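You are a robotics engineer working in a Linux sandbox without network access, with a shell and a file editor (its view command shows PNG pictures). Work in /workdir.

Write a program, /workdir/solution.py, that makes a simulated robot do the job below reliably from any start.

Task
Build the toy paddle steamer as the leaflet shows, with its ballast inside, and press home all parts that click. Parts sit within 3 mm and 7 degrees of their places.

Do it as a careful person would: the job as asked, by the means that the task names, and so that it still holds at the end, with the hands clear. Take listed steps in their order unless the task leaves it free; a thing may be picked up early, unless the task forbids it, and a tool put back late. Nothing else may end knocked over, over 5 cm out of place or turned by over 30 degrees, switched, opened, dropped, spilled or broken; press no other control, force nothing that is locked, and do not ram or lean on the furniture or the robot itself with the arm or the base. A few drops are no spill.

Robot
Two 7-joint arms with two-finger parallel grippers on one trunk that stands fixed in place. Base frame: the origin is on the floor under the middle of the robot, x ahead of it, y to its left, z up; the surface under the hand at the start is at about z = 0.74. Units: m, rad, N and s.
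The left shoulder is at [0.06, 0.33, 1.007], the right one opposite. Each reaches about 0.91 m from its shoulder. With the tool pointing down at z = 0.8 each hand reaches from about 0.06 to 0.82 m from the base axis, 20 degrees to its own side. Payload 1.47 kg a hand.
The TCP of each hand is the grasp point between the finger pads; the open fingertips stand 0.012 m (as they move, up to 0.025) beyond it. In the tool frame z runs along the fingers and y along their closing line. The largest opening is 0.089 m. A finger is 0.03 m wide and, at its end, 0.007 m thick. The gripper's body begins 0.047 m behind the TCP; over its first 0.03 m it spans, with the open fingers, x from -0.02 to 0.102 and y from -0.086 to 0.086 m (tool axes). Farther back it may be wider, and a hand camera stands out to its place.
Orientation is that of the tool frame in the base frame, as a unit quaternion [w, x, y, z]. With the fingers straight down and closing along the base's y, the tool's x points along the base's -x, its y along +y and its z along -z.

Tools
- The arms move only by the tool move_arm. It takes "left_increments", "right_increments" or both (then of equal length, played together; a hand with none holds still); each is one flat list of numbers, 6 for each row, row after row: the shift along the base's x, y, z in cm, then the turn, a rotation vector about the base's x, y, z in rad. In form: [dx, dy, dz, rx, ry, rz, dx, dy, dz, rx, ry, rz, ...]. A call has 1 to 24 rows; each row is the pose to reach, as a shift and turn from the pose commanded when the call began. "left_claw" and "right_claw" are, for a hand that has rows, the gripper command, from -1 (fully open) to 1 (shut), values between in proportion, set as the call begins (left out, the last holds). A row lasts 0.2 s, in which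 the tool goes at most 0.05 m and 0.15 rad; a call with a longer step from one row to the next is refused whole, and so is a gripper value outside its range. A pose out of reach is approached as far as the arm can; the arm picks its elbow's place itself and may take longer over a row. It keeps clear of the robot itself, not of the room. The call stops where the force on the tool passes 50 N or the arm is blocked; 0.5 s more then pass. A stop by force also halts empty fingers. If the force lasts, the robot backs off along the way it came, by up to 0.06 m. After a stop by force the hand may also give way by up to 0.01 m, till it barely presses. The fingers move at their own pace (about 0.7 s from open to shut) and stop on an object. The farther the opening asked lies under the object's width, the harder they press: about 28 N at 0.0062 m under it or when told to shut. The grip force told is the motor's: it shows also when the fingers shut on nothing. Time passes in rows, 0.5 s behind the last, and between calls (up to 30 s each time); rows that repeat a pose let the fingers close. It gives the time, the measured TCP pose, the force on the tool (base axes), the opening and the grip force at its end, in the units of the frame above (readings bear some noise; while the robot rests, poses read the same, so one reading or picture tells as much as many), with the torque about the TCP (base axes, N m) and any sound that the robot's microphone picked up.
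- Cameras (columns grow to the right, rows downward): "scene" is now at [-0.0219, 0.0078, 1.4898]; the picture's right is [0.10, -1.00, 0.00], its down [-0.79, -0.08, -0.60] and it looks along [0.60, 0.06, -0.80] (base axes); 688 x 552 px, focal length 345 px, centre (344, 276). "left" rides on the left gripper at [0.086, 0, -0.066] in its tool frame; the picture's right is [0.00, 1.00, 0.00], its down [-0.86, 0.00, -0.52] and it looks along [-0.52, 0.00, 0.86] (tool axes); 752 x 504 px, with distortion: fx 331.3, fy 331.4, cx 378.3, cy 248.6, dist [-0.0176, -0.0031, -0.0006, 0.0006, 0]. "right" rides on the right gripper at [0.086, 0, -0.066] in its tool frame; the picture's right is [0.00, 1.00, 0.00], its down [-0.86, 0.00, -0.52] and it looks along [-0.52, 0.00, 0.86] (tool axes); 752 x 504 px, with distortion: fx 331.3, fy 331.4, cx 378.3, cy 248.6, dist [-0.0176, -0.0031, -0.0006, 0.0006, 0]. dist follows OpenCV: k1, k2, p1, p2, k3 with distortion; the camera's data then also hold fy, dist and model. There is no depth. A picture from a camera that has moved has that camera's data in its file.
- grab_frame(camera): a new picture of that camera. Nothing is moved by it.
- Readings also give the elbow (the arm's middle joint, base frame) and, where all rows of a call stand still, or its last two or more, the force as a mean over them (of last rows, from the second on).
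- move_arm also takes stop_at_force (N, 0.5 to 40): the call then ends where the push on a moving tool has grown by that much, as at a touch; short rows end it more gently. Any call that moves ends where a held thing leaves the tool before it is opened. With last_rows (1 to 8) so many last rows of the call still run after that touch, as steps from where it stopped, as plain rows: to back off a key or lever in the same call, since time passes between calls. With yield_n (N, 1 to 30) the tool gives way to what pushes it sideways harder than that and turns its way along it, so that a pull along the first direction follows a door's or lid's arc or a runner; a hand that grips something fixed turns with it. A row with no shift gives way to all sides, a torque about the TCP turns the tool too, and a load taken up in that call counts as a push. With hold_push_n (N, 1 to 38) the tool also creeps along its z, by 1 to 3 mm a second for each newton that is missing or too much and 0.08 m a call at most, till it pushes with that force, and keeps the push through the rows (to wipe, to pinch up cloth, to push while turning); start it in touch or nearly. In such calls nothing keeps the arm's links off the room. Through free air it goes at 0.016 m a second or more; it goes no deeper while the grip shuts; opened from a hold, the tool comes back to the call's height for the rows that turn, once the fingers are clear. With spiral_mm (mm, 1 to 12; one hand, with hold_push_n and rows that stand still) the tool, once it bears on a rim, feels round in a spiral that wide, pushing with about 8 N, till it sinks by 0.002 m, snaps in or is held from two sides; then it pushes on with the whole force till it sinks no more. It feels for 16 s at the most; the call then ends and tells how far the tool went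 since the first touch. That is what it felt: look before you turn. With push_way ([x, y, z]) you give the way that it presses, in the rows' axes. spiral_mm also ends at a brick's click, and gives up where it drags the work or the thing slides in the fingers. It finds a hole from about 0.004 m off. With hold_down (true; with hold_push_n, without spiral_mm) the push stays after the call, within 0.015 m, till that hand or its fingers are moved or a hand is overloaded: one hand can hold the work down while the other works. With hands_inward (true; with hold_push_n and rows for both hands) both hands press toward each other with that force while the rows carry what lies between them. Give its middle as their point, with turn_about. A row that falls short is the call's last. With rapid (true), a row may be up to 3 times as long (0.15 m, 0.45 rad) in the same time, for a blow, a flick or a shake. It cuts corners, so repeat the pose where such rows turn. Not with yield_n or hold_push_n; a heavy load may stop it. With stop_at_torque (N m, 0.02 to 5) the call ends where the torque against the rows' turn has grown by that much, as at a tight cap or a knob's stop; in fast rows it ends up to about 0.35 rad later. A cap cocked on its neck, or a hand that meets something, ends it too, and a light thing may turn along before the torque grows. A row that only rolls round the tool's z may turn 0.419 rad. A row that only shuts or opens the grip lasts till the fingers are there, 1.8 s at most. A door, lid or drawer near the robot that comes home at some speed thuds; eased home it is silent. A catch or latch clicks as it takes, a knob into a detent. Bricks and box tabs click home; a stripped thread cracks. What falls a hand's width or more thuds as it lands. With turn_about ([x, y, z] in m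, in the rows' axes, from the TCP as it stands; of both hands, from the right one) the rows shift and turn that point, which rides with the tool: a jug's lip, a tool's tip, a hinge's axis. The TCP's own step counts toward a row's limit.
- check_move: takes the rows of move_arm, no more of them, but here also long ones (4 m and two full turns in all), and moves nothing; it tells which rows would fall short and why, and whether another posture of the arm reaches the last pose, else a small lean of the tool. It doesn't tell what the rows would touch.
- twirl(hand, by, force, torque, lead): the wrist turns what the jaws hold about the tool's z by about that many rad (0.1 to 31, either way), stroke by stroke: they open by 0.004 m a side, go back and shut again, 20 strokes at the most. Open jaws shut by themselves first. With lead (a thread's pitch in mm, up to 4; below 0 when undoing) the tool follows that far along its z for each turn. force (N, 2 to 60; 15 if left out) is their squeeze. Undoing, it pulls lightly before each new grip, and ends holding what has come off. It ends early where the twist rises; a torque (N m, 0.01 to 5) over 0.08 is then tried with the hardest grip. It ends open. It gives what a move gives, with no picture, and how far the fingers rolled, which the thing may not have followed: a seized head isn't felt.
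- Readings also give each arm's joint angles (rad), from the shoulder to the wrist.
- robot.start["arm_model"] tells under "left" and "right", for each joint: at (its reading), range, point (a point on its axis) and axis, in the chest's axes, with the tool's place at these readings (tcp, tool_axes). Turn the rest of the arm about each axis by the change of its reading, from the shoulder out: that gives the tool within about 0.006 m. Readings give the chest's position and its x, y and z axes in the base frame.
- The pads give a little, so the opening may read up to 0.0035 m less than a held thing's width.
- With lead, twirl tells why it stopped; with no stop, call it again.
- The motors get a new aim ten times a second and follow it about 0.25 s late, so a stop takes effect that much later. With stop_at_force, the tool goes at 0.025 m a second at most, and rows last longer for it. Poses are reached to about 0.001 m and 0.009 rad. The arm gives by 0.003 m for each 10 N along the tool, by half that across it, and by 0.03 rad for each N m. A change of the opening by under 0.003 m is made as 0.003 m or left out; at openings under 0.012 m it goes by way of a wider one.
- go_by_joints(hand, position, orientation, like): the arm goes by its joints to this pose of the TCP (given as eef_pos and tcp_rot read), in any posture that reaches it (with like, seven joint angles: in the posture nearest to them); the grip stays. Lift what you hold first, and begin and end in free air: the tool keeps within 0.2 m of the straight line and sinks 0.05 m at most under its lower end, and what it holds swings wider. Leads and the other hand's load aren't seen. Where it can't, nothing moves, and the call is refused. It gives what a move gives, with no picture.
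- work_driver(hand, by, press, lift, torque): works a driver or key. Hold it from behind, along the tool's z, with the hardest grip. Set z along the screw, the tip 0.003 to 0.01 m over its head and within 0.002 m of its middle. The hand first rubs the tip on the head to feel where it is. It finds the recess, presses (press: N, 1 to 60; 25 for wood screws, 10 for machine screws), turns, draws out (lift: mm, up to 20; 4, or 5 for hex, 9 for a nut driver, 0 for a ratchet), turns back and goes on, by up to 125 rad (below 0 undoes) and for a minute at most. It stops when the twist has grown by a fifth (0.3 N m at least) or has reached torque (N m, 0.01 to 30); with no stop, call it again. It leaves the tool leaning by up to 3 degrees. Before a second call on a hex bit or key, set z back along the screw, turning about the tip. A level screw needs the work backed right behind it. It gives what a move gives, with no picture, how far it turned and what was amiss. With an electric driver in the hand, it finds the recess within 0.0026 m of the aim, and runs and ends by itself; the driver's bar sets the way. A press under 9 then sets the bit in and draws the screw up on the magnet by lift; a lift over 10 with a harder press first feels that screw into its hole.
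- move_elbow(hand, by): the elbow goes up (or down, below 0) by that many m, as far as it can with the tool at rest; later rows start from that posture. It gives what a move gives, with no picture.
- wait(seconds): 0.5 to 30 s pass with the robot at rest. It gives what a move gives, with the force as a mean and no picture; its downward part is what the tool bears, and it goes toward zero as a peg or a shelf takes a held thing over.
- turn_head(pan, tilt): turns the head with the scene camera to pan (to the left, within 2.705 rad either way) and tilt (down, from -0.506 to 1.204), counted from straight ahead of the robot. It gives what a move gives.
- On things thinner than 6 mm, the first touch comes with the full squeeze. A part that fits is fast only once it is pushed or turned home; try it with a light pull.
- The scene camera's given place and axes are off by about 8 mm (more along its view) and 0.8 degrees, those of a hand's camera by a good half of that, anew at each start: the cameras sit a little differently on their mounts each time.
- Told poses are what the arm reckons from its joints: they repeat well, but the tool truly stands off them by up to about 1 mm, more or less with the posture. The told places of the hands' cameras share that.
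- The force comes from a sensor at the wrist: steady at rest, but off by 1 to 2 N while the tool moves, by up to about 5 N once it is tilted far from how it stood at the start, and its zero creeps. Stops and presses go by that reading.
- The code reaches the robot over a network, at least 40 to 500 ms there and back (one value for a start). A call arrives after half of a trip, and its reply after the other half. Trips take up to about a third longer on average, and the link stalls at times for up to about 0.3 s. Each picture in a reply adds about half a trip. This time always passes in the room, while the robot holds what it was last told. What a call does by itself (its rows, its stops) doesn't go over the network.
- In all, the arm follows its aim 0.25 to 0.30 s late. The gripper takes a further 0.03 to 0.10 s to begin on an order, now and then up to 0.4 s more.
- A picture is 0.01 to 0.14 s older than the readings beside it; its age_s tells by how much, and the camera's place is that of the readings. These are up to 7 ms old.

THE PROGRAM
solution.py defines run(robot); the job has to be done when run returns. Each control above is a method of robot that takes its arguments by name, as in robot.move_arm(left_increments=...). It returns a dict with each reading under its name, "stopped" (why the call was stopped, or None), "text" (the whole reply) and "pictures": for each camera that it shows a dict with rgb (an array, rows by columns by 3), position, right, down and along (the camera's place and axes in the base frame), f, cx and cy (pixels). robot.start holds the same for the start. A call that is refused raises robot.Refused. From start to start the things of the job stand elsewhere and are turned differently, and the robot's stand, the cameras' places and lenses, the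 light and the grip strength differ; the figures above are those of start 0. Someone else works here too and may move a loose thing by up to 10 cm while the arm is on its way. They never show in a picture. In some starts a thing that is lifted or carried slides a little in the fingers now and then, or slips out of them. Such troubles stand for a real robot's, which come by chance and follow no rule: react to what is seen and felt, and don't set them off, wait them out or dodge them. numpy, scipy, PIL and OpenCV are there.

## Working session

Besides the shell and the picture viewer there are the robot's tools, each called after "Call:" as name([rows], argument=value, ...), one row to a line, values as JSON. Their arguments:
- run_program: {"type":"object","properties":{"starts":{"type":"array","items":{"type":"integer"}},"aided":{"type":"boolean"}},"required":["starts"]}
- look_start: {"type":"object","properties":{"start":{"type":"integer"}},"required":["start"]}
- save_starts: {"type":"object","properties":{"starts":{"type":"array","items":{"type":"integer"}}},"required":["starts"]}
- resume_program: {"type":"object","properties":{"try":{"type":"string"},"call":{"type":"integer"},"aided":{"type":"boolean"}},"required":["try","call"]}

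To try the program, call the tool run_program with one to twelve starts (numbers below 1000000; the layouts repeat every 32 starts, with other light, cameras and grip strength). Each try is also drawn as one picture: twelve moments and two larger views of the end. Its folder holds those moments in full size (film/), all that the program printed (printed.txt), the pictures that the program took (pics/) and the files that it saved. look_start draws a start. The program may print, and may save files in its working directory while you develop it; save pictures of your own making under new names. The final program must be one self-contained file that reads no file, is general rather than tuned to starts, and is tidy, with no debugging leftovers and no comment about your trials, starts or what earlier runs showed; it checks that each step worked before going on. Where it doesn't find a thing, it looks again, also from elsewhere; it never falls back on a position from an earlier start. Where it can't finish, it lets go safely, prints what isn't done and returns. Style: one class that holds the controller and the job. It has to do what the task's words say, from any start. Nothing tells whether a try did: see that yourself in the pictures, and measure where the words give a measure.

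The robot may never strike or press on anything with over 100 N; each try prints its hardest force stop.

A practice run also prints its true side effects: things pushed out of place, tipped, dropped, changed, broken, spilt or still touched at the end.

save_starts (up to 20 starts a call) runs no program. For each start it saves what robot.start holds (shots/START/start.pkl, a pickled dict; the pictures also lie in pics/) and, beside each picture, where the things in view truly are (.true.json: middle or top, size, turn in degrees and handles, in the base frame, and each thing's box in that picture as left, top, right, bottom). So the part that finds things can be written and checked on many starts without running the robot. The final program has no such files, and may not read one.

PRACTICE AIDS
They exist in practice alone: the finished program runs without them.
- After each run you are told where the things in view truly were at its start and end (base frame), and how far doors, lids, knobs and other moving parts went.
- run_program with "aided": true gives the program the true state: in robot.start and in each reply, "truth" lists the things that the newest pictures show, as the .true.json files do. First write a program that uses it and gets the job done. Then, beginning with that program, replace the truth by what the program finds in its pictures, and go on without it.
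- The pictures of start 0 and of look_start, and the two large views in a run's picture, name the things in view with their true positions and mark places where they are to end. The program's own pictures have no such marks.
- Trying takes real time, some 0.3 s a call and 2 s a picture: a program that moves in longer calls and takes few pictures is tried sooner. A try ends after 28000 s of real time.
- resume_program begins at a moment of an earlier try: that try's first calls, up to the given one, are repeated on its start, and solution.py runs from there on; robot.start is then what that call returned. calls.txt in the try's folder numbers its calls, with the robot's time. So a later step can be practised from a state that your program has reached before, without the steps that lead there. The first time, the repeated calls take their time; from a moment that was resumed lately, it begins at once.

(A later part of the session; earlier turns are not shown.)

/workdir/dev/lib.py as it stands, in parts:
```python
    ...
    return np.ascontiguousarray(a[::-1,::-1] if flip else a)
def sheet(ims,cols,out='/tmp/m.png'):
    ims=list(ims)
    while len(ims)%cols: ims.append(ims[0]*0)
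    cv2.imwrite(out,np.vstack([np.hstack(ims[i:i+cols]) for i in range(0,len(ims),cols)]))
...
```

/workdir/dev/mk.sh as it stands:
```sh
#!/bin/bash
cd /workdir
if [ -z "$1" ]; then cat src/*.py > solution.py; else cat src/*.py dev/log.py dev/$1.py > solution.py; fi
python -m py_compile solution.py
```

```bash
cd /workdir; cat src/e_finding.py; 
```

```text
# ---------------------------------------------------------------- finding things

WOOD = np.array([190, 135, 72])
# Ranges of hue (degrees), saturation and value, once the picture is balanced on the table's wood.
TINTS = {
    "wood": ((24, 39), (0.42, 0.8), (0.4, 1.1)),
    "red": ((-12, 14), (0.48, 1), (0.25, 2)),
    "orange": ((12, 33), (0.75, 1), (0.45, 2)),
    "brown": ((13, 27), (0.52, 1), (0.17, 0.6)),
    "yellow": ((38, 60), (0.72, 1), (0.35, 2)),
    "cream": ((39, 64), (0.24, 0.6), (0.68, 2)),
    "green": ((62, 135), (0.4, 1), (0.06, 2)),
    "teal": ((140, 190), (0.33, 1), (0.25, 2)),
    "blue": ((195, 235), (0.2, 1), (0.25, 2)),
    "pale": ((-60, 300), (0, 0.38), (0.35, 2)),
    "black": ((-60, 300), (0, 1), (0, 0.24)),
}
CELL = 2.0
CORNER = np.array([260.0, -700.0])
GRID = np.mgrid[0:370, 0:700].transpose(1, 2, 0) * CELL + CORNER


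def height_map(things):
    """The height of the highest thing over each square millimetre of the table."""
    heights = np.full((2 * GRID.shape[0], 2 * GRID.shape[1]), TABLE, np.float32)
    solids = [apply(thing.pose, corners) for thing in things for corners in thing.shape.solids]
    for corners in sorted(solids, key=lambda corners: corners[:, 2].max()):
        outline = cv2.convexHull((16 * (corners[:, :2] - CORNER)[:, ::-1]).astype(np.int32))
        cv2.fillConvexPoly(heights, outline, corners[:, 2].max(), shift=4)
    return heights


def under(heights, points, cell=1):
    """The map's values under the points, which come in rows."""
    return pick_from(heights, (points[..., 1::-1] - CORNER[::-1].astype(np.float32)) / cell, cv2.INTER_NEAREST)


def disc(radius):
    return cv2.getStructuringElement(cv2.MORPH_ELLIPSE, (2 * radius + 1,) * 2)


def room_left(table, things):
    """For each cell of the grid, how far it is from these things and from the table's edges."""
    free = table & (height_map(things)[::2, ::2] <= TABLE)
    return CELL * cv2.distanceTransform(np.pad(free, 1).astype(np.uint8), cv2.DIST_L2, 5)[1:-1, 1:-1]


def hsv(image):
    colours = cv2.cvtColor((image / 255).astype(np.float32), cv2.COLOR_RGB2HSV)
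    colours[..., 0] = (colours[..., 0] + 60) % 360 - 60
    return colours


def tinted(view, tint):
    """The pixels of this colour, as ones."""
    def within(colours, ranges):
        return cv2.inRange(colours, *np.array(ranges, float).T) > 0

    if not hasattr(view, "colours"):
        wood = view.image[within(hsv(view.image), TINTS["wood"])]
        view.colours = hsv(view.image * (WOOD / np.median(wood, 0) if len(wood) > 5000 else 1))
    return within(view.colours, TINTS[tint]).astype(np.float32)


def silhouette(view, things, marked=()):
    """Ones where the view shows these things, and twos where it shows the marked ones."""
    mask = np.zeros(view.image.shape[:2], np.uint8)
    solids = [(apply(thing.pose, corners), value) for value, group in ((1, things), (2, marked))
              for thing in group for corners in thing.shape.solids]
    for corners, value in sorted(solids, key=lambda solid: solid[0][:, 2].max()):
        if apply(inv(view.pose), corners)[:, 2].min() > 5:
            cv2.fillConvexPoly(mask, cv2.convexHull((16 * project(view, corners)).astype(np.int32)), value, shift=4)
    return mask


def clues(view, tint, known):
    """Where the view would tell of a new thing of this colour: fully, or less where known things of other
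    colours may stand before it."""
    alike = [thing for thing in known if thing.kind not in KINDS or KINDS[thing.kind].tint == tint]
    mask = silhouette(view, [thing for thing in known if not any(thing is other for other in alike)], alike)
    telling = np.where(mask > 0, 0.3 + 0.7 * tinted(view, tint), 1).astype(np.float32)
    telling[cv2.dilate(silhouette(view, view.screens), disc(10)) | cv2.dilate(mask // 2, disc(3)) > 0] = 0
    telling[[0, -1]], telling[:, [0, -1]] = 0, 0
    return telling


def colour_maps(views, tint, levels, known=()):
    """For each of these heights over each cell of the grid, the share of the views that show the colour there."""
    votes, voters = np.zeros((2, len(levels), *GRID.shape[:2]), np.float32)
    for view in views:
        telling, coloured = clues(view, tint, known), tinted(view, tint)
        for i, level in enumerate(levels):
            points = np.insert(GRID[2::5, 2::5], 2, level, axis=2)
            pixels = project(view, points.reshape(-1, 3)).reshape(*points.shape[:2], 2)
            pixels, depth = (cv2.resize(coarse, GRID.shape[1::-1])
                             for coarse in (pixels, (points - view.pose[:3, 3]) @ view.pose[:3, 2]))
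            weight = pick_from(telling, pixels) * (depth > 40) * (300 / np.maximum(depth, 150)) ** 2
            votes[i] += weight * pick_from(coloured, pixels)
            voters[i] += weight
    return votes / (voters + 0.15)


def patches(shares, length, width, count):
    """The middles of the patches of about this size that stand out best, each with its contrast."""
    inner = max(3, int(np.sqrt(length * width) / CELL) | 1)
    contrast = cv2.blur(shares, (inner, inner)) - cv2.blur(shares, (3 * inner, 3 * inner))
    for _ in range(count):
        if (height := contrast.max()) > 0.04:
            peak = place = GRID.reshape(-1, 2)[contrast.argmax()]
            for _ in range(4):
                near = norm(GRID - place, axis=2) < 0.62 * max(length, width)
                place = np.average(GRID[near], 0, shares[near] + 1e-6)
            contrast[near | (norm(GRID - peak, axis=2) < inner * CELL)] = 0
            yield place, height


def edge_field(view, tint, blur):
    """How crisply, and which way, edges run near this colour: as the cosine and sine of twice their angle."""
    gx, gy = (cv2.Sobel(view.image, -1, *order, scale=1 / 8) for order in ((1, 0), (0, 1)))
    xx, yy, xy = (gx * gx).sum(2), (gy * gy).sum(2), (gx * gy).sum(2)
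    ridge = np.maximum(np.sqrt(xx + yy) - cv2.GaussianBlur(np.sqrt(xx + yy), (0, 0), 2), 0)
    strength = np.minimum(5 * cv2.blur(tinted(view, tint), (9, 9)), 1) * ridge / (ridge + 2)
    return cv2.GaussianBlur(np.dstack([xx - yy, 2 * xy]) * (strength / (xx + yy + 1))[..., None], (0, 0), blur)


def rough_poses(kind, rest, place, views, known, body):
    """The likeliest few poses of a part that rests near this place."""
    def shifted_pixels(view, points):
        return project(view, (points + shifts[:, None]).reshape(-1, 3)).reshape(len(shifts), -1, 2)

    tint, spacing = KINDS[kind].tint, max(0.06 * SHAPES[kind].extent, 1.3)
    shifts = np.mgrid[-8:9, -8:9, 0:1].reshape(3, -1).T * spacing
    step = PI / 36 if SHAPES[kind].extent > 80 else PI / 18
    yaws = np.arange(0, 2 * PI / folds(kind, rest) - 0.01, step) if folds(kind, rest) < ROUND else [0]
    poses = [shift(*place) @ spin(EZ, yaw) @ rest for yaw in yaws]
    skin = part_points(kind)[::len(part_points(kind)) // 60 + 1]
    edges, colours = np.zeros((2, len(poses), len(shifts)))
    for view in views:
        field = edge_field(view, tint, 0.8 * spacing * view.focal[0] / norm(view.pose[:3, 3] - poses[0][:3, 3]))
        mask = tinted(view, tint)
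        for i, pose in enumerate(poses):
            points, normals, _ = visible_edges(view, new_thing(kind, pose, body), known)
            if len(points) > 4:
                stride = len(points) // 100 + 1
                u, v = edge_pixels(view, points[::stride], normals[::stride])[1].T
                found = pick_from(field, shifted_pixels(view, points[::stride]))
                edges[i] += stride * (found * np.c_[u * u - v * v, 2 * u * v]).sum((1, 2))
                colours[i] += pick_from(mask, shifted_pixels(view, apply(pose, skin))).mean(1)
    scores = (edges * (0.2 + colours)).reshape(len(poses), 17, 17)
    peaks = np.argwhere((scores == maximum_filter(scores, 3, mode="wrap")) & (scores > 0.5 * scores.max()))
    return [shift(*shifts[17 * i + j]) @ poses[k] for k, i, j in sorted(peaks, key=lambda peak: -scores[tuple(peak)])[:5]]


def nearest_views(views, point, count):
    """The views that show the point best."""
    def poorness(view):
        local = apply(inv(view.pose), point)
        return norm(local) * (1 + (local[0] ** 2 + local[1] ** 2) / local[2] ** 2)

    return sorted((view for view in views if in_sight(view, point[None], ())[0]), key=poorness)[:count]


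def colour_share(thing, views, known):
    """How much of the thing has its colour in the views."""
    skin, others = apply(thing.pose, part_points(thing.kind)), [other for other in known if other is not thing]
    shown = [pick_from(tinted(view, KINDS[thing.kind].tint), project(view, skin)[None])[0][in_sight(view, skin, others)]
             for view in views]
    return sum(colours.sum() for colours in shown) / max(sum(map(len, shown)), 5)


def rate(thing, matches, views, known, least=12):
    """Notes how well the views show the thing: as a score up to 1, and as the sum of what speaks for it."""
    thing.score = agreement(matches, least) * min(1, 0.3 + 2.5 * colour_share(thing, views, known))
    thing.evidence = (thing.score - 0.35) * max(edge_count(matches), least)


def play(thing, slack=10.0, rise=0.03):
    """Frees the thing to slide and turn on the table, or every way if it is perched."""
    thing.pose = thing.pose if thing.perched else settled(thing.kind, thing.pose)
    spread = (slack, slack, slack, 0.03 * slack, 0.03 * slack, 0.3) if thing.perched else (slack, slack, rise, 0.001, 0.001, 0.3)
    return freedom([thing], frame(middle_of(thing)), spread)


def turned_over(part):
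    return part.pose @ shift(z=2 * part.shape.middle[2]) @ spin(EX, PI)


def mark_evidence(part, views, others):
    """How much more the views show the part's marks where they should be than where they would be were it turned over."""
    darkness = []
    for pose in (part.pose, turned_over(part)):
        total, weights = 0.0, 0.05
        for (place, beside), view in product(MARKS.get(part.kind, []), views):
            mark = pose @ place
            way = view.pose[:3, 3] - mark[:3, 3]
            facing = mark[:3, 2] @ unit(way)
            if facing > 0.25 and in_sight(view, mark[None, :3, 3], others)[0]:
                inner, outer = (pick_from(view.image, project(view, apply(mark, points))[None])[0].mean(0)
                                for points in (1.4 * circle(12), beside))
                weight = (300 * facing / norm(way)) ** 2
                total, weights = total + weight * (0.72 - inner @ outer / (outer @ outer + 1)), weights + weight
        darkness.append(total / weights)
    return darkness[0] - darkness[1]


def fits_among(part, known):
    """Whether the part keeps, for the most, out of the known things."""
    points = apply(part.pose, part_points(part.kind))
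    within = points[:, 2] < TABLE - 3
    for other in known:
        depths = np.c_[apply(inv(other.pose), points), np.ones(len(points))] @ other.shape.planes.T
        within |= (np.maximum.reduceat(depths, other.shape.starts, 1) < -1.4).any(1)
    return within.mean() < 0.15


def locate(kind, place, views, known, body=None):
    """The ways that a part fits on the table near this place."""
    found = []
    views = nearest_views(views, np.r_[place, TABLE + 10], 3)
    for rank, rest in enumerate(KINDS[kind].rests if views else []):
        for pose in rough_poses(kind, resting(kind, rest), place, views[:2], known, body):
            thing = new_thing(kind, pose, body)
            wide = max(0.1 * thing.shape.extent, 4)
            matches = fit(views, [play(thing, rise=0.3 * wide)], known, (wide, wide, (wide + 4) / 2, 4, 3, 2, 1.5))
            rate(thing, matches, views, known, 0.25 * len(thing.shape.core))
            thing.height = (thing.pose - settled(kind, thing.pose))[2, 3]
            thing.pose, thing.evidence = settled(kind, thing.pose), thing.evidence - 0.1 * abs(thing.evidence) * (rank > 0)
            found.append(thing)
    return distinct(found)


def find(kind, views, table, known, count, least=0.5, body=None):
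    """Up to count parts of this kind on the table, other than the known ones."""
    room, found = room_left(table, known), []
    span = np.ptp(apply(tipped(KINDS[kind].rests[0]), SHAPES[kind].corners), axis=0)
    shares = colour_maps(views, KINDS[kind].tint, TABLE + span[2] * np.array([0.35, 0.6, 0.85]), known).mean(0)
    for place, _ in patches(shares * (room > 8), *span[:2], 10):
        found += [thing for thing in locate(kind, place, views, known, body)
                  if under(room, middle_of(thing)[None, None], CELL) > 4]
        found = distinct(found)
        if sum(thing.score > 0.72 for thing in found) >= count:
            break
    return [thing for thing in found[:count] if thing.score > least]


def distinct(things):
    """For each place the thing that most speaks for; the best scoring first."""
    chosen = []
    for thing in sorted(things, key=lambda thing: -thing.evidence):
        if all(norm(middle_of(thing) - middle_of(other)) > 20 for other in chosen):
            chosen.append(thing)
    return sorted(chosen, key=lambda thing: -thing.score)


def glimpses(kind, views, table, known, count):
    """The points, on the table or on what stands there, that have the colour of this kind of part."""
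    levels = TABLE + np.arange(8, 130, 12)
    support = cv2.dilate(height_map(known)[::2, ::2], disc(round(0.5 * SHAPES[kind].extent)))
    inland = room_left(table, [thing for thing in known if thing.kind == "leaflet"]) > 12
    width, length = np.sort(np.ptp(SHAPES[kind].corners, axis=0))[1:]
    found = [(contrast, np.r_[place, level])
             for level, shares in zip(levels, colour_maps(views, KINDS[kind].tint, levels, known))
             for place, contrast in patches(shares ** 2 * (inland & (level < support + 30)), length, width, count)]
    chosen = []
    for _, point in sorted(found, key=lambda entry: -entry[0]):
        if all(norm((point - other)[:2]) > max(30, 0.5 * length) for other in chosen):
            chosen.append(point)
    return chosen[:count]


def locate_perched(kind, point, views, known):
    """The ways that a part fits near this point, however it is turned: first by its colour, then by its edges."""
    def cover(pose):
        total, corners = 0.0, apply(pose, body.corners)
        for view, gain in zip(views, gains):
            pixels, mask = (4 * project(view, corners)).astype(np.int32), np.zeros(gain.shape, np.uint8)
            for outline in np.split(pixels, ends):
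                cv2.fillConvexPoly(mask, cv2.convexHull(outline), 1, shift=4)
            total += cv2.sumElems(cv2.copyTo(gain, mask))[0]
        return total * (1 - np.sign(total) * 0.05 * max(0, TABLE - 2 - corners[:, 2].min()))

    def climb(pose, size):
        best = cover(pose @ to_middle)
        for share in np.geomspace(size, 0.25 * size, 130):
            trial = nudged(pose, share * random.normal(size=6) * (random.random(6) < 0.5) * np.repeat([body.extent / 2, 1], 3))
            if (value := cover(trial @ to_middle)) > best:
                best, pose = value, trial
        return best, pose

    body, tint, random = SHAPES[kind], KINDS[kind].tint, np.random.default_rng(0)
    to_middle, ends = shift(*-body.middle), np.cumsum([len(corners) for corners in body.solids])[:-1]
    gains = [cv2.resize(clues(view, tint, known) * (1.7 * tinted(view, tint) - 0.7), None, fx=0.25, fy=0.25,
                        interpolation=cv2.INTER_AREA) for view in views]
    turns = Rotation.random(600, random).as_matrix()
    point = climb(max((frame(point, turn) for turn in turns[:100]), key=lambda pose: cover(pose @ to_middle)), 0.6)[1][:3, 3]
    starts = sorted((frame(point, turn) for turn in turns), key=lambda pose: -cover(pose @ to_middle))[:24]
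    peaks = sorted((climb(pose, 0.3) for pose in starts), key=lambda entry: -entry[0])[:8]
    found = []
    for (_, pose), flip in product(peaks, (np.eye(4), spin(EX, PI), spin(EY, PI), spin(EZ, PI))):
        thing = new_thing(kind, climb(pose @ flip, 0.12)[1] @ to_middle, perched=True)
        rate(thing, fit(views, [play(thing)], known, (9, 7, 5, 4, 3, 2, 1.5)), views, known, 0.25 * len(body.core))
        thing.pose, thing.evidence = plainest(kind, thing.pose), 0.8 * thing.evidence
        found.append(thing)
    return distinct(found)


def find_table(views):
    """The cells of the grid that lie on the table, and the leaflet, at whose foot the wood ends."""
    wood = colour_maps(views, "wood", [TABLE])[0]
    _, labels, sizes, _ = cv2.connectedComponentsWithStats(cv2.erode((wood > 0.6).astype(np.uint8), disc(2)))
    outline = cv2.convexHull(np.argwhere(labels == 1 + sizes[1:, 4].argmax())[:, ::-1].astype(np.int32))
    table = cv2.fillConvexPoly(np.zeros(wood.shape, np.uint8), outline, 1) > 0
    local = np.mgrid[-170:171:2, -560:561:2].transpose(1, 2, 0)
    best, pose = -np.inf, None
    for yaw in rad(np.arange(-24, 25, 1.5)):
        turned = shift(800, 0, TABLE) @ spin(EZ, yaw)
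        cells = (local @ turned[:2, :2].T + turned[:2, 3] - CORNER) / CELL
        strips = cv2.blur(pick_from(wood, cells[..., ::-1]), (210, 6))
        drop = strips[:-6] - strips[6:]
        i, j = np.unravel_index(drop.argmax(), drop.shape)
        if drop[i, j] > best:
            best, pose = drop[i, j], turned @ shift(*local[i + 3, j])
    return table, new_thing("leaflet", pose)
```

```bash
cd /workdir; dev/mk.sh; wc solution.py; cp solution.py /tmp/solution_038.py; cp -r src /tmp/src_038; grep -c "^class " solution.py; grep -n "open(\|pickle\|truth\|print(" solution.py; python -m pyflakes solution.py 2>&1 | head
```

```text
  2124  13865 111128 solution.py
1
2108:                print(f"Setback: {trouble}.")
2117:                print(f"While letting go: {trouble}.")
2120:        print("Not done: " + "; ".join(undone) + "." if undone else "The paddle steamer is built.")
python3.13: No module named pyflakes
```

Call:
run_program(starts=[16,17,18,19,20,21,22,23,24,25])

```text
start 16: the program ran to its end; ended at 1176 s after 574 calls; force stops 0; side effects: none; picture: runs/038_start16/film.png
truly, at the start (base frame, m): toy hull middle [0.624, -0.082, 0.76], turned 97.0 degrees; ballast block middle [0.481, -0.005, 0.748], turned 59.0 degrees; paddle wheel middle [0.556, 0.107, 0.762], turned -96.0 degrees; funnel band middle [0.631, -0.506, 0.747], turned -44.0 degrees; funnel band middle [0.558, -0.255, 0.747], turned 10.0 degrees; toy mast middle [0.67, -0.451, 0.781], turned -94.0 degrees; life ring middle [0.522, -0.42, 0.744], turned -139.0 degrees; main deck middle [0.772, 0.362, 0.753], turned -1.0 degrees; long cabin middle [0.791, 0.067, 0.755], turned -135.0 degrees; sun deck middle [0.507, 0.26, 0.752], turned -143.0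 degrees; wheelhouse middle [0.51, -0.253, 0.753], turned -163.0 degrees; wheelhouse roof middle [0.653, -0.331, 0.747], turned -119.0 degrees; toy funnel middle [0.724, -0.256, 0.75], turned 47.0 degrees; toy barrel middle [0.658, -0.264, 0.749], turned 179.0 degrees; toy funnel middle [0.791, -0.403, 0.75], turned 167.0 degrees; toy barrel middle [0.72, -0.394, 0.749], turned 125.0 degrees
truly, at the end (base frame, m): toy hull middle [0.627, -0.083, 0.76], turned 99.0 degrees; paddle wheel middle [0.645, -0.198, 0.77], turned -81.0 degrees; funnel band middle [0.637, -0.141, 0.846], turned 39.0 degrees; funnel band middle [0.633, -0.112, 0.846], turned 79.0 degrees; toy mast middle [0.612, 0.016, 0.816], turned -40.0 degrees; life ring middle [0.612, 0.016, 0.783], turned -85.0 degrees; main deck middle [0.624, -0.059, 0.782], turned 99.0 degrees; long cabin middle [0.631, -0.105, 0.794], turned -81.0 degrees; sun deck middle [0.631, -0.105, 0.813], turned 99.0 degrees; wheelhouse middle [0.626, -0.074, 0.826], turned -81.0 degrees; wheelhouse roof middle [0.626, -0.074, 0.841], turned -81.0 degrees; toy funnel middle [0.632, -0.113, 0.836], turned 69.0 degrees; toy barrel middle [0.6, -0.027, 0.79], turned 99.0 degrees; toy funnel middle [0.637, -0.141, 0.836], turned -96.0 degrees; toy barrel middle [0.636, -0.021, 0.79], turned 161.0 degrees; mast holder middle [0.67, -0.451, 0.749], turned -94.0 degrees
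The paddle steamer is built.

start 17: the program ran to its end; ended at 1190 s after 585 calls; force stops 0; side effects: none; picture: runs/038_start17/film.png
truly, at the start (base frame, m): toy hull middle [0.629, -0.091, 0.76], turned 83.0 degrees; ballast block middle [0.496, -0.014, 0.748], turned 6.0 degrees; paddle wheel middle [0.553, 0.107, 0.762], turned -70.0 degrees; funnel band middle [0.445, -0.228, 0.747], turned -87.0 degrees; funnel band middle [0.68, -0.424, 0.747], turned 160.0 degrees; toy mast middle [0.593, -0.461, 0.781], turned -105.0 degrees; life ring middle [0.563, -0.265, 0.744], turned -32.0 degrees; main deck middle [0.742, 0.262, 0.753], turned 97.0 degrees; long cabin middle [0.426, 0.096, 0.755], turned -91.0 degrees; sun deck middle [0.517, 0.382, 0.752], turned 53.0 degrees; wheelhouse middle [0.704, -0.3, 0.753], turned 37.0 degrees; wheelhouse roof middle [0.445, -0.424, 0.747], turned -6.0 degrees; toy funnel middle [0.501, -0.287, 0.75], turned -57.0 degrees; toy barrel middle [0.488, -0.343, 0.749], turned 141.0 degrees; toy funnel middle [0.714, -0.017, 0.75], turned -74.0 degrees; toy barrel middle [0.366, -0.125, 0.749], turned -45.0 degrees
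truly, at the end (base frame, m): toy hull middle [0.66, -0.14, 0.76], turned 85.0 degrees; paddle wheel middle [0.65, -0.256, 0.77], turned -95.0 degrees; funnel band middle [0.658, -0.17, 0.846], turned -116.0 degrees; toy mast middle [0.669, -0.04, 0.816], turned -110.0 degrees; life ring middle [0.67, -0.041, 0.783], turned -8.0 degrees; main deck middle [0.663, -0.116, 0.782], turned 85.0 degrees; long cabin middle [0.659, -0.162, 0.794], turned -95.0 degrees; sun deck middle [0.659, -0.162, 0.813], turned 85.0 degrees; wheelhouse middle [0.661, -0.131, 0.826], turned 85.0 degrees; wheelhouse roof middle [0.661, -0.131, 0.841], turned 85.0 degrees; toy funnel middle [0.655, -0.199, 0.836], turned -80.0 degrees; toy barrel middle [0.648, -0.079, 0.79], turned 130.0 degrees; toy funnel middle [0.658, -0.17, 0.836], turned 114.0 degrees; toy barrel middle [0.684, -0.082, 0.791], turned -139.0 degrees; mast holder middle [0.593, -0.461, 0.749], turned -105.0 degrees
Setback: the right arm did not get where it was sent.
The paddle steamer is built.

start 18: the program ran to its end; ended at 1171 s after 551 calls; force stops 0; side effects: none; picture: runs/038_start18/film.png
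truly, at the start (base frame, m): toy hull middle [0.604, 0.088, 0.76], turned -92.0 degrees; ballast block middle [0.72, 0.128, 0.748], turned -10.0 degrees; paddle wheel middle [0.596, 0.279, 0.762], turned -60.0 degrees; funnel band middle [0.78, 0.094, 0.747], turned 79.0 degrees; funnel band middle [0.41, -0.07, 0.747], turned 61.0 degrees; toy mast middle [0.724, -0.235, 0.781], turned -97.0 degrees; life ring middle [0.487, -0.015, 0.744], turned -71.0 degrees; main deck middle [0.736, 0.355, 0.753], turned -73.0 degrees; long cabin middle [0.601, 0.457, 0.755], turned -176.0 degrees; sun deck middle [0.46, 0.475, 0.752], turned 127.0 degrees; wheelhouse middle [0.504, 0.044, 0.753], turned -156.0 degrees; wheelhouse roof middle [0.471, -0.126, 0.747], turned 20.0 degrees; toy funnel middle [0.506, -0.318, 0.75], turned 83.0 degrees; toy barrel middle [0.54, -0.209, 0.749], turned -11.0 degrees; toy funnel middle [0.74, 0.021, 0.75], turned -95.0 degrees; toy barrel middle [0.58, -0.094, 0.749], turned -89.0 degrees
truly, at the end (base frame, m): toy hull middle [0.627, 0.063, 0.76], turned -95.0 degrees; paddle wheel middle [0.638, 0.179, 0.77], turned -95.0 degrees; funnel band middle [0.632, 0.121, 0.846], turned 151.0 degrees; funnel band middle [0.63, 0.092, 0.846], turned 27.0 degrees; toy mast middle [0.619, -0.036, 0.816], turned -86.0 degrees; life ring middle [0.619, -0.036, 0.783], turned -58.0 degrees; main deck middle [0.625, 0.039, 0.782], turned -95.0 degrees; long cabin middle [0.629, 0.085, 0.794], turned 85.0 degrees; sun deck middle [0.629, 0.085, 0.813], turned -95.0 degrees; wheelhouse middle [0.626, 0.054, 0.826], turned 86.0 degrees; wheelhouse roof middle [0.626, 0.054, 0.841], turned -94.0 degrees; toy funnel middle [0.632, 0.122, 0.836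], turned 160.0 degrees; toy barrel middle [0.64, 0.002, 0.791], turned -94.0 degrees; toy funnel middle [0.63, 0.093, 0.836], turned -95.0 degrees; toy barrel middle [0.604, 0.005, 0.79], turned -140.0 degrees; mast lamp middle [0.619, -0.036, 0.852], turned -150.0 degrees
Setback: the boat is not where it was.
The paddle steamer is built.

start 19: the program ran to its end; ended at 1483 s after 619 calls; force stops 0; side effects: none; picture: runs/038_start19/film.png
truly, at the start (base frame, m): toy hull middle [0.674, 0.028, 0.76], turned 172.0 degrees; ballast block middle [0.547, 0.198, 0.748], turned -24.0 degrees; paddle wheel middle [0.607, 0.314, 0.762], turned -81.0 degrees; funnel band middle [0.615, 0.122, 0.747], turned 66.0 degrees; funnel band middle [0.895, -0.249, 0.747], turned -99.0 degrees; toy mast middle [0.766, -0.326, 0.781], turned -63.0 degrees; life ring middle [0.827, -0.093, 0.744], turned -89.0 degrees; main deck middle [0.7, 0.484, 0.753], turned -99.0 degrees; long cabin middle [0.692, 0.193, 0.755], turned 79.0 degrees; sun deck middle [0.548, 0.44, 0.752], turned 72.0 degrees; wheelhouse middle [0.808, 0.223, 0.753], turned -19.0 degrees; wheelhouse roof middle [0.594, -0.368, 0.747], turned -173.0 degrees; toy funnel middle [0.758, 0.145, 0.75], turned -70.0 degrees; toy barrel middle [0.601, -0.285, 0.749], turned -76.0 degrees; toy funnel middle [0.601, -0.232, 0.75], turned 79.0 degrees; toy barrel middle [0.614, -0.094, 0.749], turned 16.0 degrees
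truly, at the end (base frame, m): toy hull middle [0.537, 0.021, 0.76], turned 90.0 degrees; paddle wheel middle [0.538, -0.095, 0.77], turned -90.0 degrees; funnel band middle [0.537, -0.038, 0.846], turned 6.0 degrees; funnel band middle [0.537, -0.008, 0.846], turned -54.0 degrees; toy mast middle [0.537, 0.121, 0.816], turned -18.0 degrees; life ring middle [0.538, 0.121, 0.783], turned -89.0 degrees; main deck middle [0.537, 0.045, 0.782], turned 90.0 degrees; long cabin middle [0.537, -0.001, 0.794], turned 90.0 degrees; sun deck middle [0.537, -0.001, 0.813], turned 90.0 degrees; wheelhouse middle [0.537, 0.03, 0.826], turned -90.0 degrees; wheelhouse roof middle [0.537, 0.03, 0.841], turned -90.0 degrees; toy funnel middle [0.537, -0.009, 0.836], turned 120.0 degrees; toy barrel middle [0.519, 0.081, 0.79], turned 134.0 degrees; toy funnel middle [0.537, -0.038, 0.836], turned -60.0 degrees; toy barrel middle [0.555, 0.081, 0.791], turned 26.0 degrees; mast lamp middle [0.537, 0.121, 0.852], turned 127.0 degrees
Setback: the fingers missed the wheel.
The paddle steamer is built.

start 20: the program ran to its end; ended at 1011 s after 538 calls; force stops 0; side effects: none; picture: runs/038_start20/film.png
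truly, at the start (base frame, m): toy hull middle [0.598, -0.058, 0.76], turned 61.0 degrees; ballast block middle [0.423, -0.08, 0.748], turned -178.0 degrees; paddle wheel middle [0.349, 0.094, 0.762], turned -60.0 degrees; funnel band middle [0.426, -0.413, 0.747], turned -166.0 degrees; funnel band middle [0.362, -0.215, 0.747], turned -60.0 degrees; toy mast middle [0.673, -0.438, 0.781], turned -70.0 degrees; life ring middle [0.412, -0.161, 0.744], turned -165.0 degrees; main deck middle [0.613, 0.257, 0.753], turned -75.0 degrees; long cabin middle [0.434, 0.328, 0.755], turned 82.0 degrees; sun deck middle [0.333, 0.324, 0.752], turned 113.0 degrees; wheelhouse middle [0.443, 0.203, 0.753], turned -25.0 degrees; wheelhouse roof middle [0.368, -0.469, 0.747], turned 101.0 degrees; toy funnel middle [0.567, -0.289, 0.75], turned -57.0 degrees; toy barrel middle [0.424, -0.01, 0.749], turned -92.0 degrees; toy funnel middle [0.31, -0.301, 0.75], turned -115.0 degrees; toy barrel middle [0.504, -0.219, 0.749], turned -18.0 degrees
truly, at the end (base frame, m): toy hull middle [0.601, -0.06, 0.76], turned 60.0 degrees; paddle wheel middle [0.544, -0.161, 0.77], turned -119.0 degrees; toy mast middle [0.651, 0.027, 0.816], turned -26.0 degrees; life ring middle [0.65, 0.027, 0.783], turned -136.0 degrees; main deck middle [0.613, -0.039, 0.782], turned 60.0 degrees; long cabin middle [0.59, -0.079, 0.794], turned 60.0 degrees; sun deck middle [0.59, -0.079, 0.813], turned 60.0 degrees; wheelhouse middle [0.605, -0.052, 0.826], turned -120.0 degrees; wheelhouse roof middle [0.605, -0.052, 0.841], turned -120.0 degrees; toy funnel middle [0.571, -0.111, 0.836], turned -60.0 degrees; toy barrel middle [0.615, 0.001, 0.79], turned 135.0 degrees; toy funnel middle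 [0.586, -0.086, 0.836], turned 89.0 degrees; toy barrel middle [0.646, -0.017, 0.791], turned 57.0 degrees; mast holder middle [0.673, -0.438, 0.749], turned -70.0 degrees
The paddle steamer is built.

start 21: the program ran to its end; ended at 1197 s after 559 calls; force stops 0; side effects: none; picture: runs/038_start21/film.png
truly, at the start (base frame, m): toy hull middle [0.568, 0.018, 0.76], turned 90.0 degrees; ballast block middle [0.461, 0.19, 0.748], turned -165.0 degrees; paddle wheel middle [0.43, 0.26, 0.762], turned -105.0 degrees; funnel band middle [0.48, 0.111, 0.747], turned -57.0 degrees; funnel band middle [0.49, -0.029, 0.747], turned -33.0 degrees; toy mast middle [0.669, -0.228, 0.781], turned -118.0 degrees; life ring middle [0.752, -0.323, 0.744], turned -16.0 degrees; main deck middle [0.759, 0.403, 0.753], turned 85.0 degrees; long cabin middle [0.466, 0.386, 0.755], turned -64.0 degrees; sun deck middle [0.568, 0.232, 0.752], turned -1.0 degrees; wheelhouse middle [0.385, 0.113, 0.753], turned -114.0 degrees; wheelhouse roof middle [0.374, 0.031, 0.747], turned -30.0 degrees; toy funnel middle [0.527, -0.252, 0.75], turned 99.0 degrees; toy barrel middle [0.537, -0.146, 0.749], turned -40.0 degrees; toy funnel middle [0.576, -0.354, 0.75], turned -21.0 degrees; toy barrel middle [0.655, 0.083, 0.749], turned -121.0 degrees
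truly, at the end (base frame, m): toy hull middle [0.573, 0.014, 0.76], turned 90.0 degrees; paddle wheel middle [0.572, -0.102, 0.77], turned -91.0 degrees; funnel band middle [0.573, -0.016, 0.846], turned -29.0 degrees; funnel band middle [0.572, -0.046, 0.846], turned -107.0 degrees; toy mast middle [0.573, 0.114, 0.816], turned -90.0 degrees; life ring middle [0.573, 0.114, 0.783], turned 56.0 degrees; main deck middle [0.573, 0.038, 0.782], turned 90.0 degrees; long cabin middle [0.572, -0.008, 0.794], turned -91.0 degrees; sun deck middle [0.572, -0.008, 0.813], turned 89.0 degrees; wheelhouse middle [0.573, 0.023, 0.826], turned -91.0 degrees; wheelhouse roof middle [0.573, 0.023, 0.841], turned -90.0 degrees; toy funnel middle [0.572, -0.045, 0.836], turned -150.0 degrees; toy barrel middle [0.591, 0.074, 0.79], turned 56.0 degrees; toy funnel middle [0.572, -0.016, 0.836], turned 120.0 degrees; toy barrel middle [0.555, 0.074, 0.791], turned 160.0 degrees; mast lamp middle [0.573, 0.114, 0.852], turned 91.0 degrees
The paddle steamer is built.

start 22: the program ran to its end; ended at 1115 s after 552 calls; force stops 0; side effects: none; picture: runs/038_start22/film.png
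truly, at the start (base frame, m): toy hull middle [0.544, 0.143, 0.76], turned -86.0 degrees; ballast block middle [0.654, 0.304, 0.748], turned -63.0 degrees; paddle wheel middle [0.435, 0.345, 0.762], turned -110.0 degrees; funnel band middle [0.647, 0.089, 0.747], turned 104.0 degrees; funnel band middle [0.392, 0.034, 0.747], turned 134.0 degrees; toy mast middle [0.602, -0.222, 0.781], turned -129.0 degrees; life ring middle [0.447, 0.077, 0.744], turned 66.0 degrees; main deck middle [0.785, 0.453, 0.753], turned -125.0 degrees; long cabin middle [0.586, 0.448, 0.755], turned -154.0 degrees; sun deck middle [0.406, 0.487, 0.752], turned 101.0 degrees; wheelhouse middle [0.492, -0.149, 0.753], turned 142.0 degrees; wheelhouse roof middle [0.479, -0.038, 0.747], turned 119.0 degrees; toy funnel middle [0.477, -0.332, 0.75], turned 6.0 degrees; toy barrel middle [0.571, -0.094, 0.749], turned -106.0 degrees; toy funnel middle [0.648, 0.148, 0.75], turned -35.0 degrees; toy barrel middle [0.507, -0.293, 0.749], turned 178.0 degrees
truly, at the end (base frame, m): toy hull middle [0.551, 0.141, 0.76], turned -86.0 degrees; paddle wheel middle [0.543, 0.256, 0.77], turned -86.0 degrees; funnel band middle [0.549, 0.171, 0.846], turned 48.0 degrees; funnel band middle [0.547, 0.199, 0.846], turned 93.0 degrees; toy mast middle [0.559, 0.041, 0.816], turned -110.0 degrees; life ring middle [0.558, 0.041, 0.783], turned 41.0 degrees; main deck middle [0.553, 0.117, 0.782], turned -86.0 degrees; long cabin middle [0.55, 0.163, 0.794], turned 94.0 degrees; sun deck middle [0.55, 0.163, 0.813], turned -86.0 degrees; wheelhouse middle [0.552, 0.132, 0.826], turned 95.0 degrees; wheelhouse roof middle [0.552, 0.132, 0.841], turned 95.0 degrees; toy funnel middle [0.547, 0.2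, 0.836], turned 154.0 degrees; toy barrel middle [0.573, 0.083, 0.791], turned 4.0 degrees; toy funnel middle [0.549, 0.171, 0.836], turned -101.0 degrees; toy barrel middle [0.538, 0.08, 0.791], turned 109.0 degrees; mast lamp middle [0.559, 0.041, 0.852], turned -93.0 degrees
The paddle steamer is built.

start 23: the program ran to its end; ended at 1545 s after 660 calls; force stops 0; side effects: none; picture: runs/038_start23/film.png
truly, at the start (base frame, m): toy hull middle [0.668, 0.114, 0.76], turned -90.0 degrees; ballast block middle [0.648, 0.307, 0.748], turned 150.0 degrees; paddle wheel middle [0.508, 0.375, 0.762], turned -122.0 degrees; funnel band middle [0.765, 0.193, 0.747], turned 63.0 degrees; funnel band middle [0.565, 0.036, 0.747], turned 129.0 degrees; toy mast middle [0.725, -0.274, 0.781], turned -119.0 degrees; life ring middle [0.649, -0.127, 0.744], turned 156.0 degrees; main deck middle [0.844, 0.437, 0.753], turned -87.0 degrees; long cabin middle [0.686, 0.448, 0.755], turned 104.0 degrees; sun deck middle [0.553, 0.157, 0.752], turned 74.0 degrees; wheelhouse middle [0.546, 0.258, 0.753], turned 1.0 degrees; wheelhouse roof middle [0.804, 0.131, 0.747], turned 154.0 degrees; toy funnel middle [0.688, -0.068, 0.75], turned 163.0 degrees; toy barrel middle [0.746, -0.069, 0.749], turned -139.0 degrees; toy funnel middle [0.807, -0.06, 0.75], turned -70.0 degrees; toy barrel middle [0.48, -0.07, 0.749], turned 53.0 degrees
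truly, at the end (base frame, m): toy hull middle [0.674, 0.109, 0.76], turned -89.0 degrees; paddle wheel middle [0.672, 0.224, 0.77], turned -89.0 degrees; funnel band middle [0.672, 0.167, 0.846], turned -137.0 degrees; funnel band middle [0.674, 0.139, 0.846], turned 85.0 degrees; toy mast middle [0.677, 0.009, 0.816], turned -87.0 degrees; life ring middle [0.676, 0.009, 0.783], turned 171.0 degrees; main deck middle [0.675, 0.085, 0.782], turned -89.0 degrees; long cabin middle [0.674, 0.131, 0.794], turned 91.0 degrees; sun deck middle [0.674, 0.131, 0.813], turned -89.0 degrees; wheelhouse middle [0.675, 0.1, 0.826], turned -88.0 degrees; wheelhouse roof middle [0.675, 0.1, 0.841], turned 92.0 degrees; toy funnel middle [0.673, 0.168, 0.836], turned 106.0 degrees; toy barrel middle [0.694, 0.049, 0.791], turned 160.0 degrees; toy funnel middle [0.674, 0.139, 0.836], turned -76.0 degrees; toy barrel middle [0.658, 0.048, 0.79], turned -134.0 degrees; mast lamp middle [0.677, 0.009, 0.852], turned -59.0 degrees
Setback: the ballast has slipped out of the fingers.
Setback: the band has slipped out of the fingers.
The paddle steamer is built.

start 24: the program ran to its end; ended at 1147 s after 572 calls; force stops 0; side effects: none; picture: runs/038_start24/film.png
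truly, at the start (base frame, m): toy hull middle [0.635, 0.057, 0.76], turned -101.0 degrees; ballast block middle [0.441, 0.148, 0.748], turned -142.0 degrees; paddle wheel middle [0.463, 0.266, 0.762], turned -100.0 degrees; funnel band middle [0.411, -0.077, 0.747], turned -61.0 degrees; funnel band middle [0.444, -0.271, 0.747], turned 91.0 degrees; toy mast middle [0.631, -0.352, 0.781], turned -88.0 degrees; life ring middle [0.653, -0.159, 0.744], turned 128.0 degrees; main deck middle [0.697, 0.284, 0.753], turned -174.0 degrees; long cabin middle [0.685, 0.458, 0.755], turned 22.0 degrees; sun deck middle [0.468, 0.416, 0.752], turned 81.0 degrees; wheelhouse middle [0.572, -0.151, 0.753], turned 11.0 degrees; wheelhouse roof middle [0.477, -0.208, 0.747], turned -171.0 degrees; toy funnel middle [0.764, -0.078, 0.75], turned 167.0 degrees; toy barrel middle [0.48, 0.039, 0.749], turned -15.0 degrees; toy funnel middle [0.782, -0.147, 0.75], turned -2.0 degrees; toy barrel middle [0.577, -0.249, 0.749], turned -168.0 degrees
truly, at the end (base frame, m): toy hull middle [0.638, 0.053, 0.76], turned -102.0 degrees; paddle wheel middle [0.664, 0.167, 0.77], turned -102.0 degrees; funnel band middle [0.645, 0.082, 0.846], turned -103.0 degrees; funnel band middle [0.651, 0.111, 0.846], turned -163.0 degrees; toy mast middle [0.617, -0.044, 0.816], turned -55.0 degrees; life ring middle [0.617, -0.045, 0.783], turned 147.0 degrees; main deck middle [0.633, 0.03, 0.782], turned -102.0 degrees; long cabin middle [0.643, 0.075, 0.794], turned -102.0 degrees; sun deck middle [0.643, 0.075, 0.813], turned -102.0 degrees; wheelhouse middle [0.636, 0.044, 0.826], turned -102.0 degrees; wheelhouse roof middle [0.636, 0.044, 0.841], turned 78.0 degrees; toy funnel middle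 [0.65, 0.111, 0.836], turned 168.0 degrees; toy barrel middle [0.643, -0.009, 0.791], turned -162.0 degrees; toy funnel middle [0.644, 0.083, 0.836], turned -132.0 degrees; toy barrel middle [0.608, -0.002, 0.79], turned 168.0 degrees; mast lamp middle [0.617, -0.044, 0.852], turned 164.0 degrees
The paddle steamer is built.

start 25: the program ran to its end; ended at 1092 s after 527 calls; force stops 0; side effects: none; picture: runs/038_start25/film.png
truly, at the start (base frame, m): toy hull middle [0.514, 0.019, 0.76], turned -93.0 degrees; ballast block middle [0.39, 0.145, 0.748], turned 60.0 degrees; paddle wheel middle [0.357, 0.226, 0.762], turned -95.0 degrees; funnel band middle [0.415, 0.053, 0.747], turned 101.0 degrees; funnel band middle [0.489, -0.369, 0.747], turned -121.0 degrees; toy mast middle [0.688, -0.253, 0.781], turned -68.0 degrees; life ring middle [0.6, -0.249, 0.744], turned 69.0 degrees; main deck middle [0.644, 0.252, 0.753], turned -92.0 degrees; long cabin middle [0.491, 0.309, 0.755], turned -43.0 degrees; sun deck middle [0.355, 0.381, 0.752], turned 172.0 degrees; wheelhouse middle [0.366, 0.005, 0.753], turned -17.0 degrees; wheelhouse roof middle [0.506, -0.303, 0.747], turned 115.0 degrees; toy funnel middle [0.776, -0.218, 0.75], turned 74.0 degrees; toy barrel middle [0.561, -0.187, 0.749], turned 95.0 degrees; toy funnel middle [0.642, -0.112, 0.75], turned -160.0 degrees; toy barrel middle [0.647, 0.011, 0.749], turned -83.0 degrees
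truly, at the end (base frame, m): toy hull middle [0.518, 0.019, 0.76], turned -94.0 degrees; paddle wheel middle [0.525, 0.135, 0.77], turned -94.0 degrees; funnel band middle [0.522, 0.078, 0.846], turned 115.0 degrees; funnel band middle [0.52, 0.049, 0.846], turned -33.0 degrees; toy mast middle [0.512, -0.08, 0.816], turned -42.0 degrees; life ring middle [0.512, -0.08, 0.783], turned 66.0 degrees; main deck middle [0.517, -0.005, 0.782], turned -94.0 degrees; long cabin middle [0.52, 0.041, 0.794], turned -94.0 degrees; sun deck middle [0.52, 0.041, 0.813], turned -94.0 degrees; wheelhouse middle [0.518, 0.01, 0.826], turned -94.0 degrees; wheelhouse roof middle [0.518, 0.01, 0.841], turned -94.0 degrees; toy funnel middle [0.52, 0.049, 0.836], turned -123.0 degrees; toy barrel middle [0.532, -0.042, 0.791], turned -140.0 degrees; toy funnel middle [0.522, 0.078, 0.836], turned 82.0 degrees; toy barrel middle [0.496, -0.039, 0.79], turned -154.0 degrees; mast lamp middle [0.512, -0.08, 0.852], turned 172.0 degrees
The paddle steamer is built.
```

```bash
cd /workdir; cmp solution.py /tmp/solution_038.py && echo same; ls runs/038_start16 runs/038_start16/film; ls runs/038_start16/pics | tail -8; cat runs/038_start17/printed.txt
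```

```text
same
runs/038_start16:
calls.txt
film
film.png
pics
printed.txt
solution.py

runs/038_start16/film:
00_0s.png
01_28s.png
02_98s.png
03_128s.png
04_206s.png
05_293s.png
06_372s.png
07_520s.png
08_642s.png
09_798s.png
10_1097s.png
11_1176s.png
599_right.json
599_right.png
617_right.json
617_right.png
619_right.json
619_right.png
621_right.json
621_right.png
Setback: the right arm did not get where it was sent.
The paddle steamer is built.
```

View /workdir/runs/038_start20/film.png

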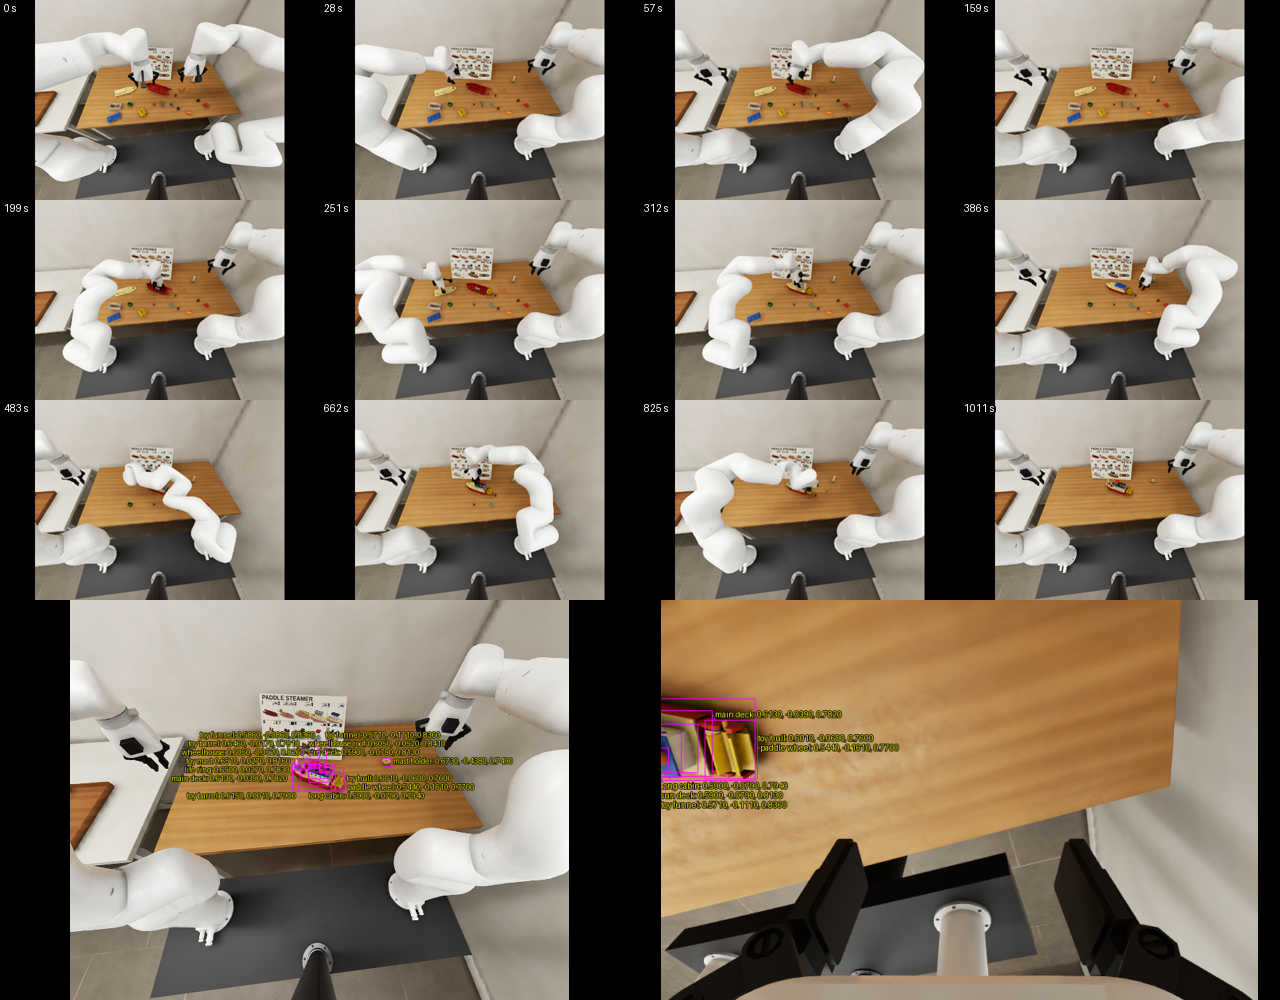

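```bash
cd /workdir; cat > dev/last.py <<'E'
# montage of the last close-ups of tries: last.py RUN start start ...
import sys,glob,cv2,numpy as np,re
run=sys.argv[1]; rows=[]
for s in sys.argv[2:]:
    P=sorted(glob.glob(f'/workdir/runs/{run}_start{s}/pics/*.png'),key=lambda p:int(re.findall(r'(\d+)_',p.split('/')[-1])[0]))[-3:]
    ims=[cv2.imread(p)[::-1,::-1][130:400,150:600].copy() for p in P]
    cv2.putText(ims[0],s,(5,25),0,0.9,(255,255,255),2)
    rows.append(np.hstack(ims))
cv2.imwrite('/tmp/m.png',np.vstack(rows))
E
python dev/last.py 038 16 17 20
```

```text
(no output)
```

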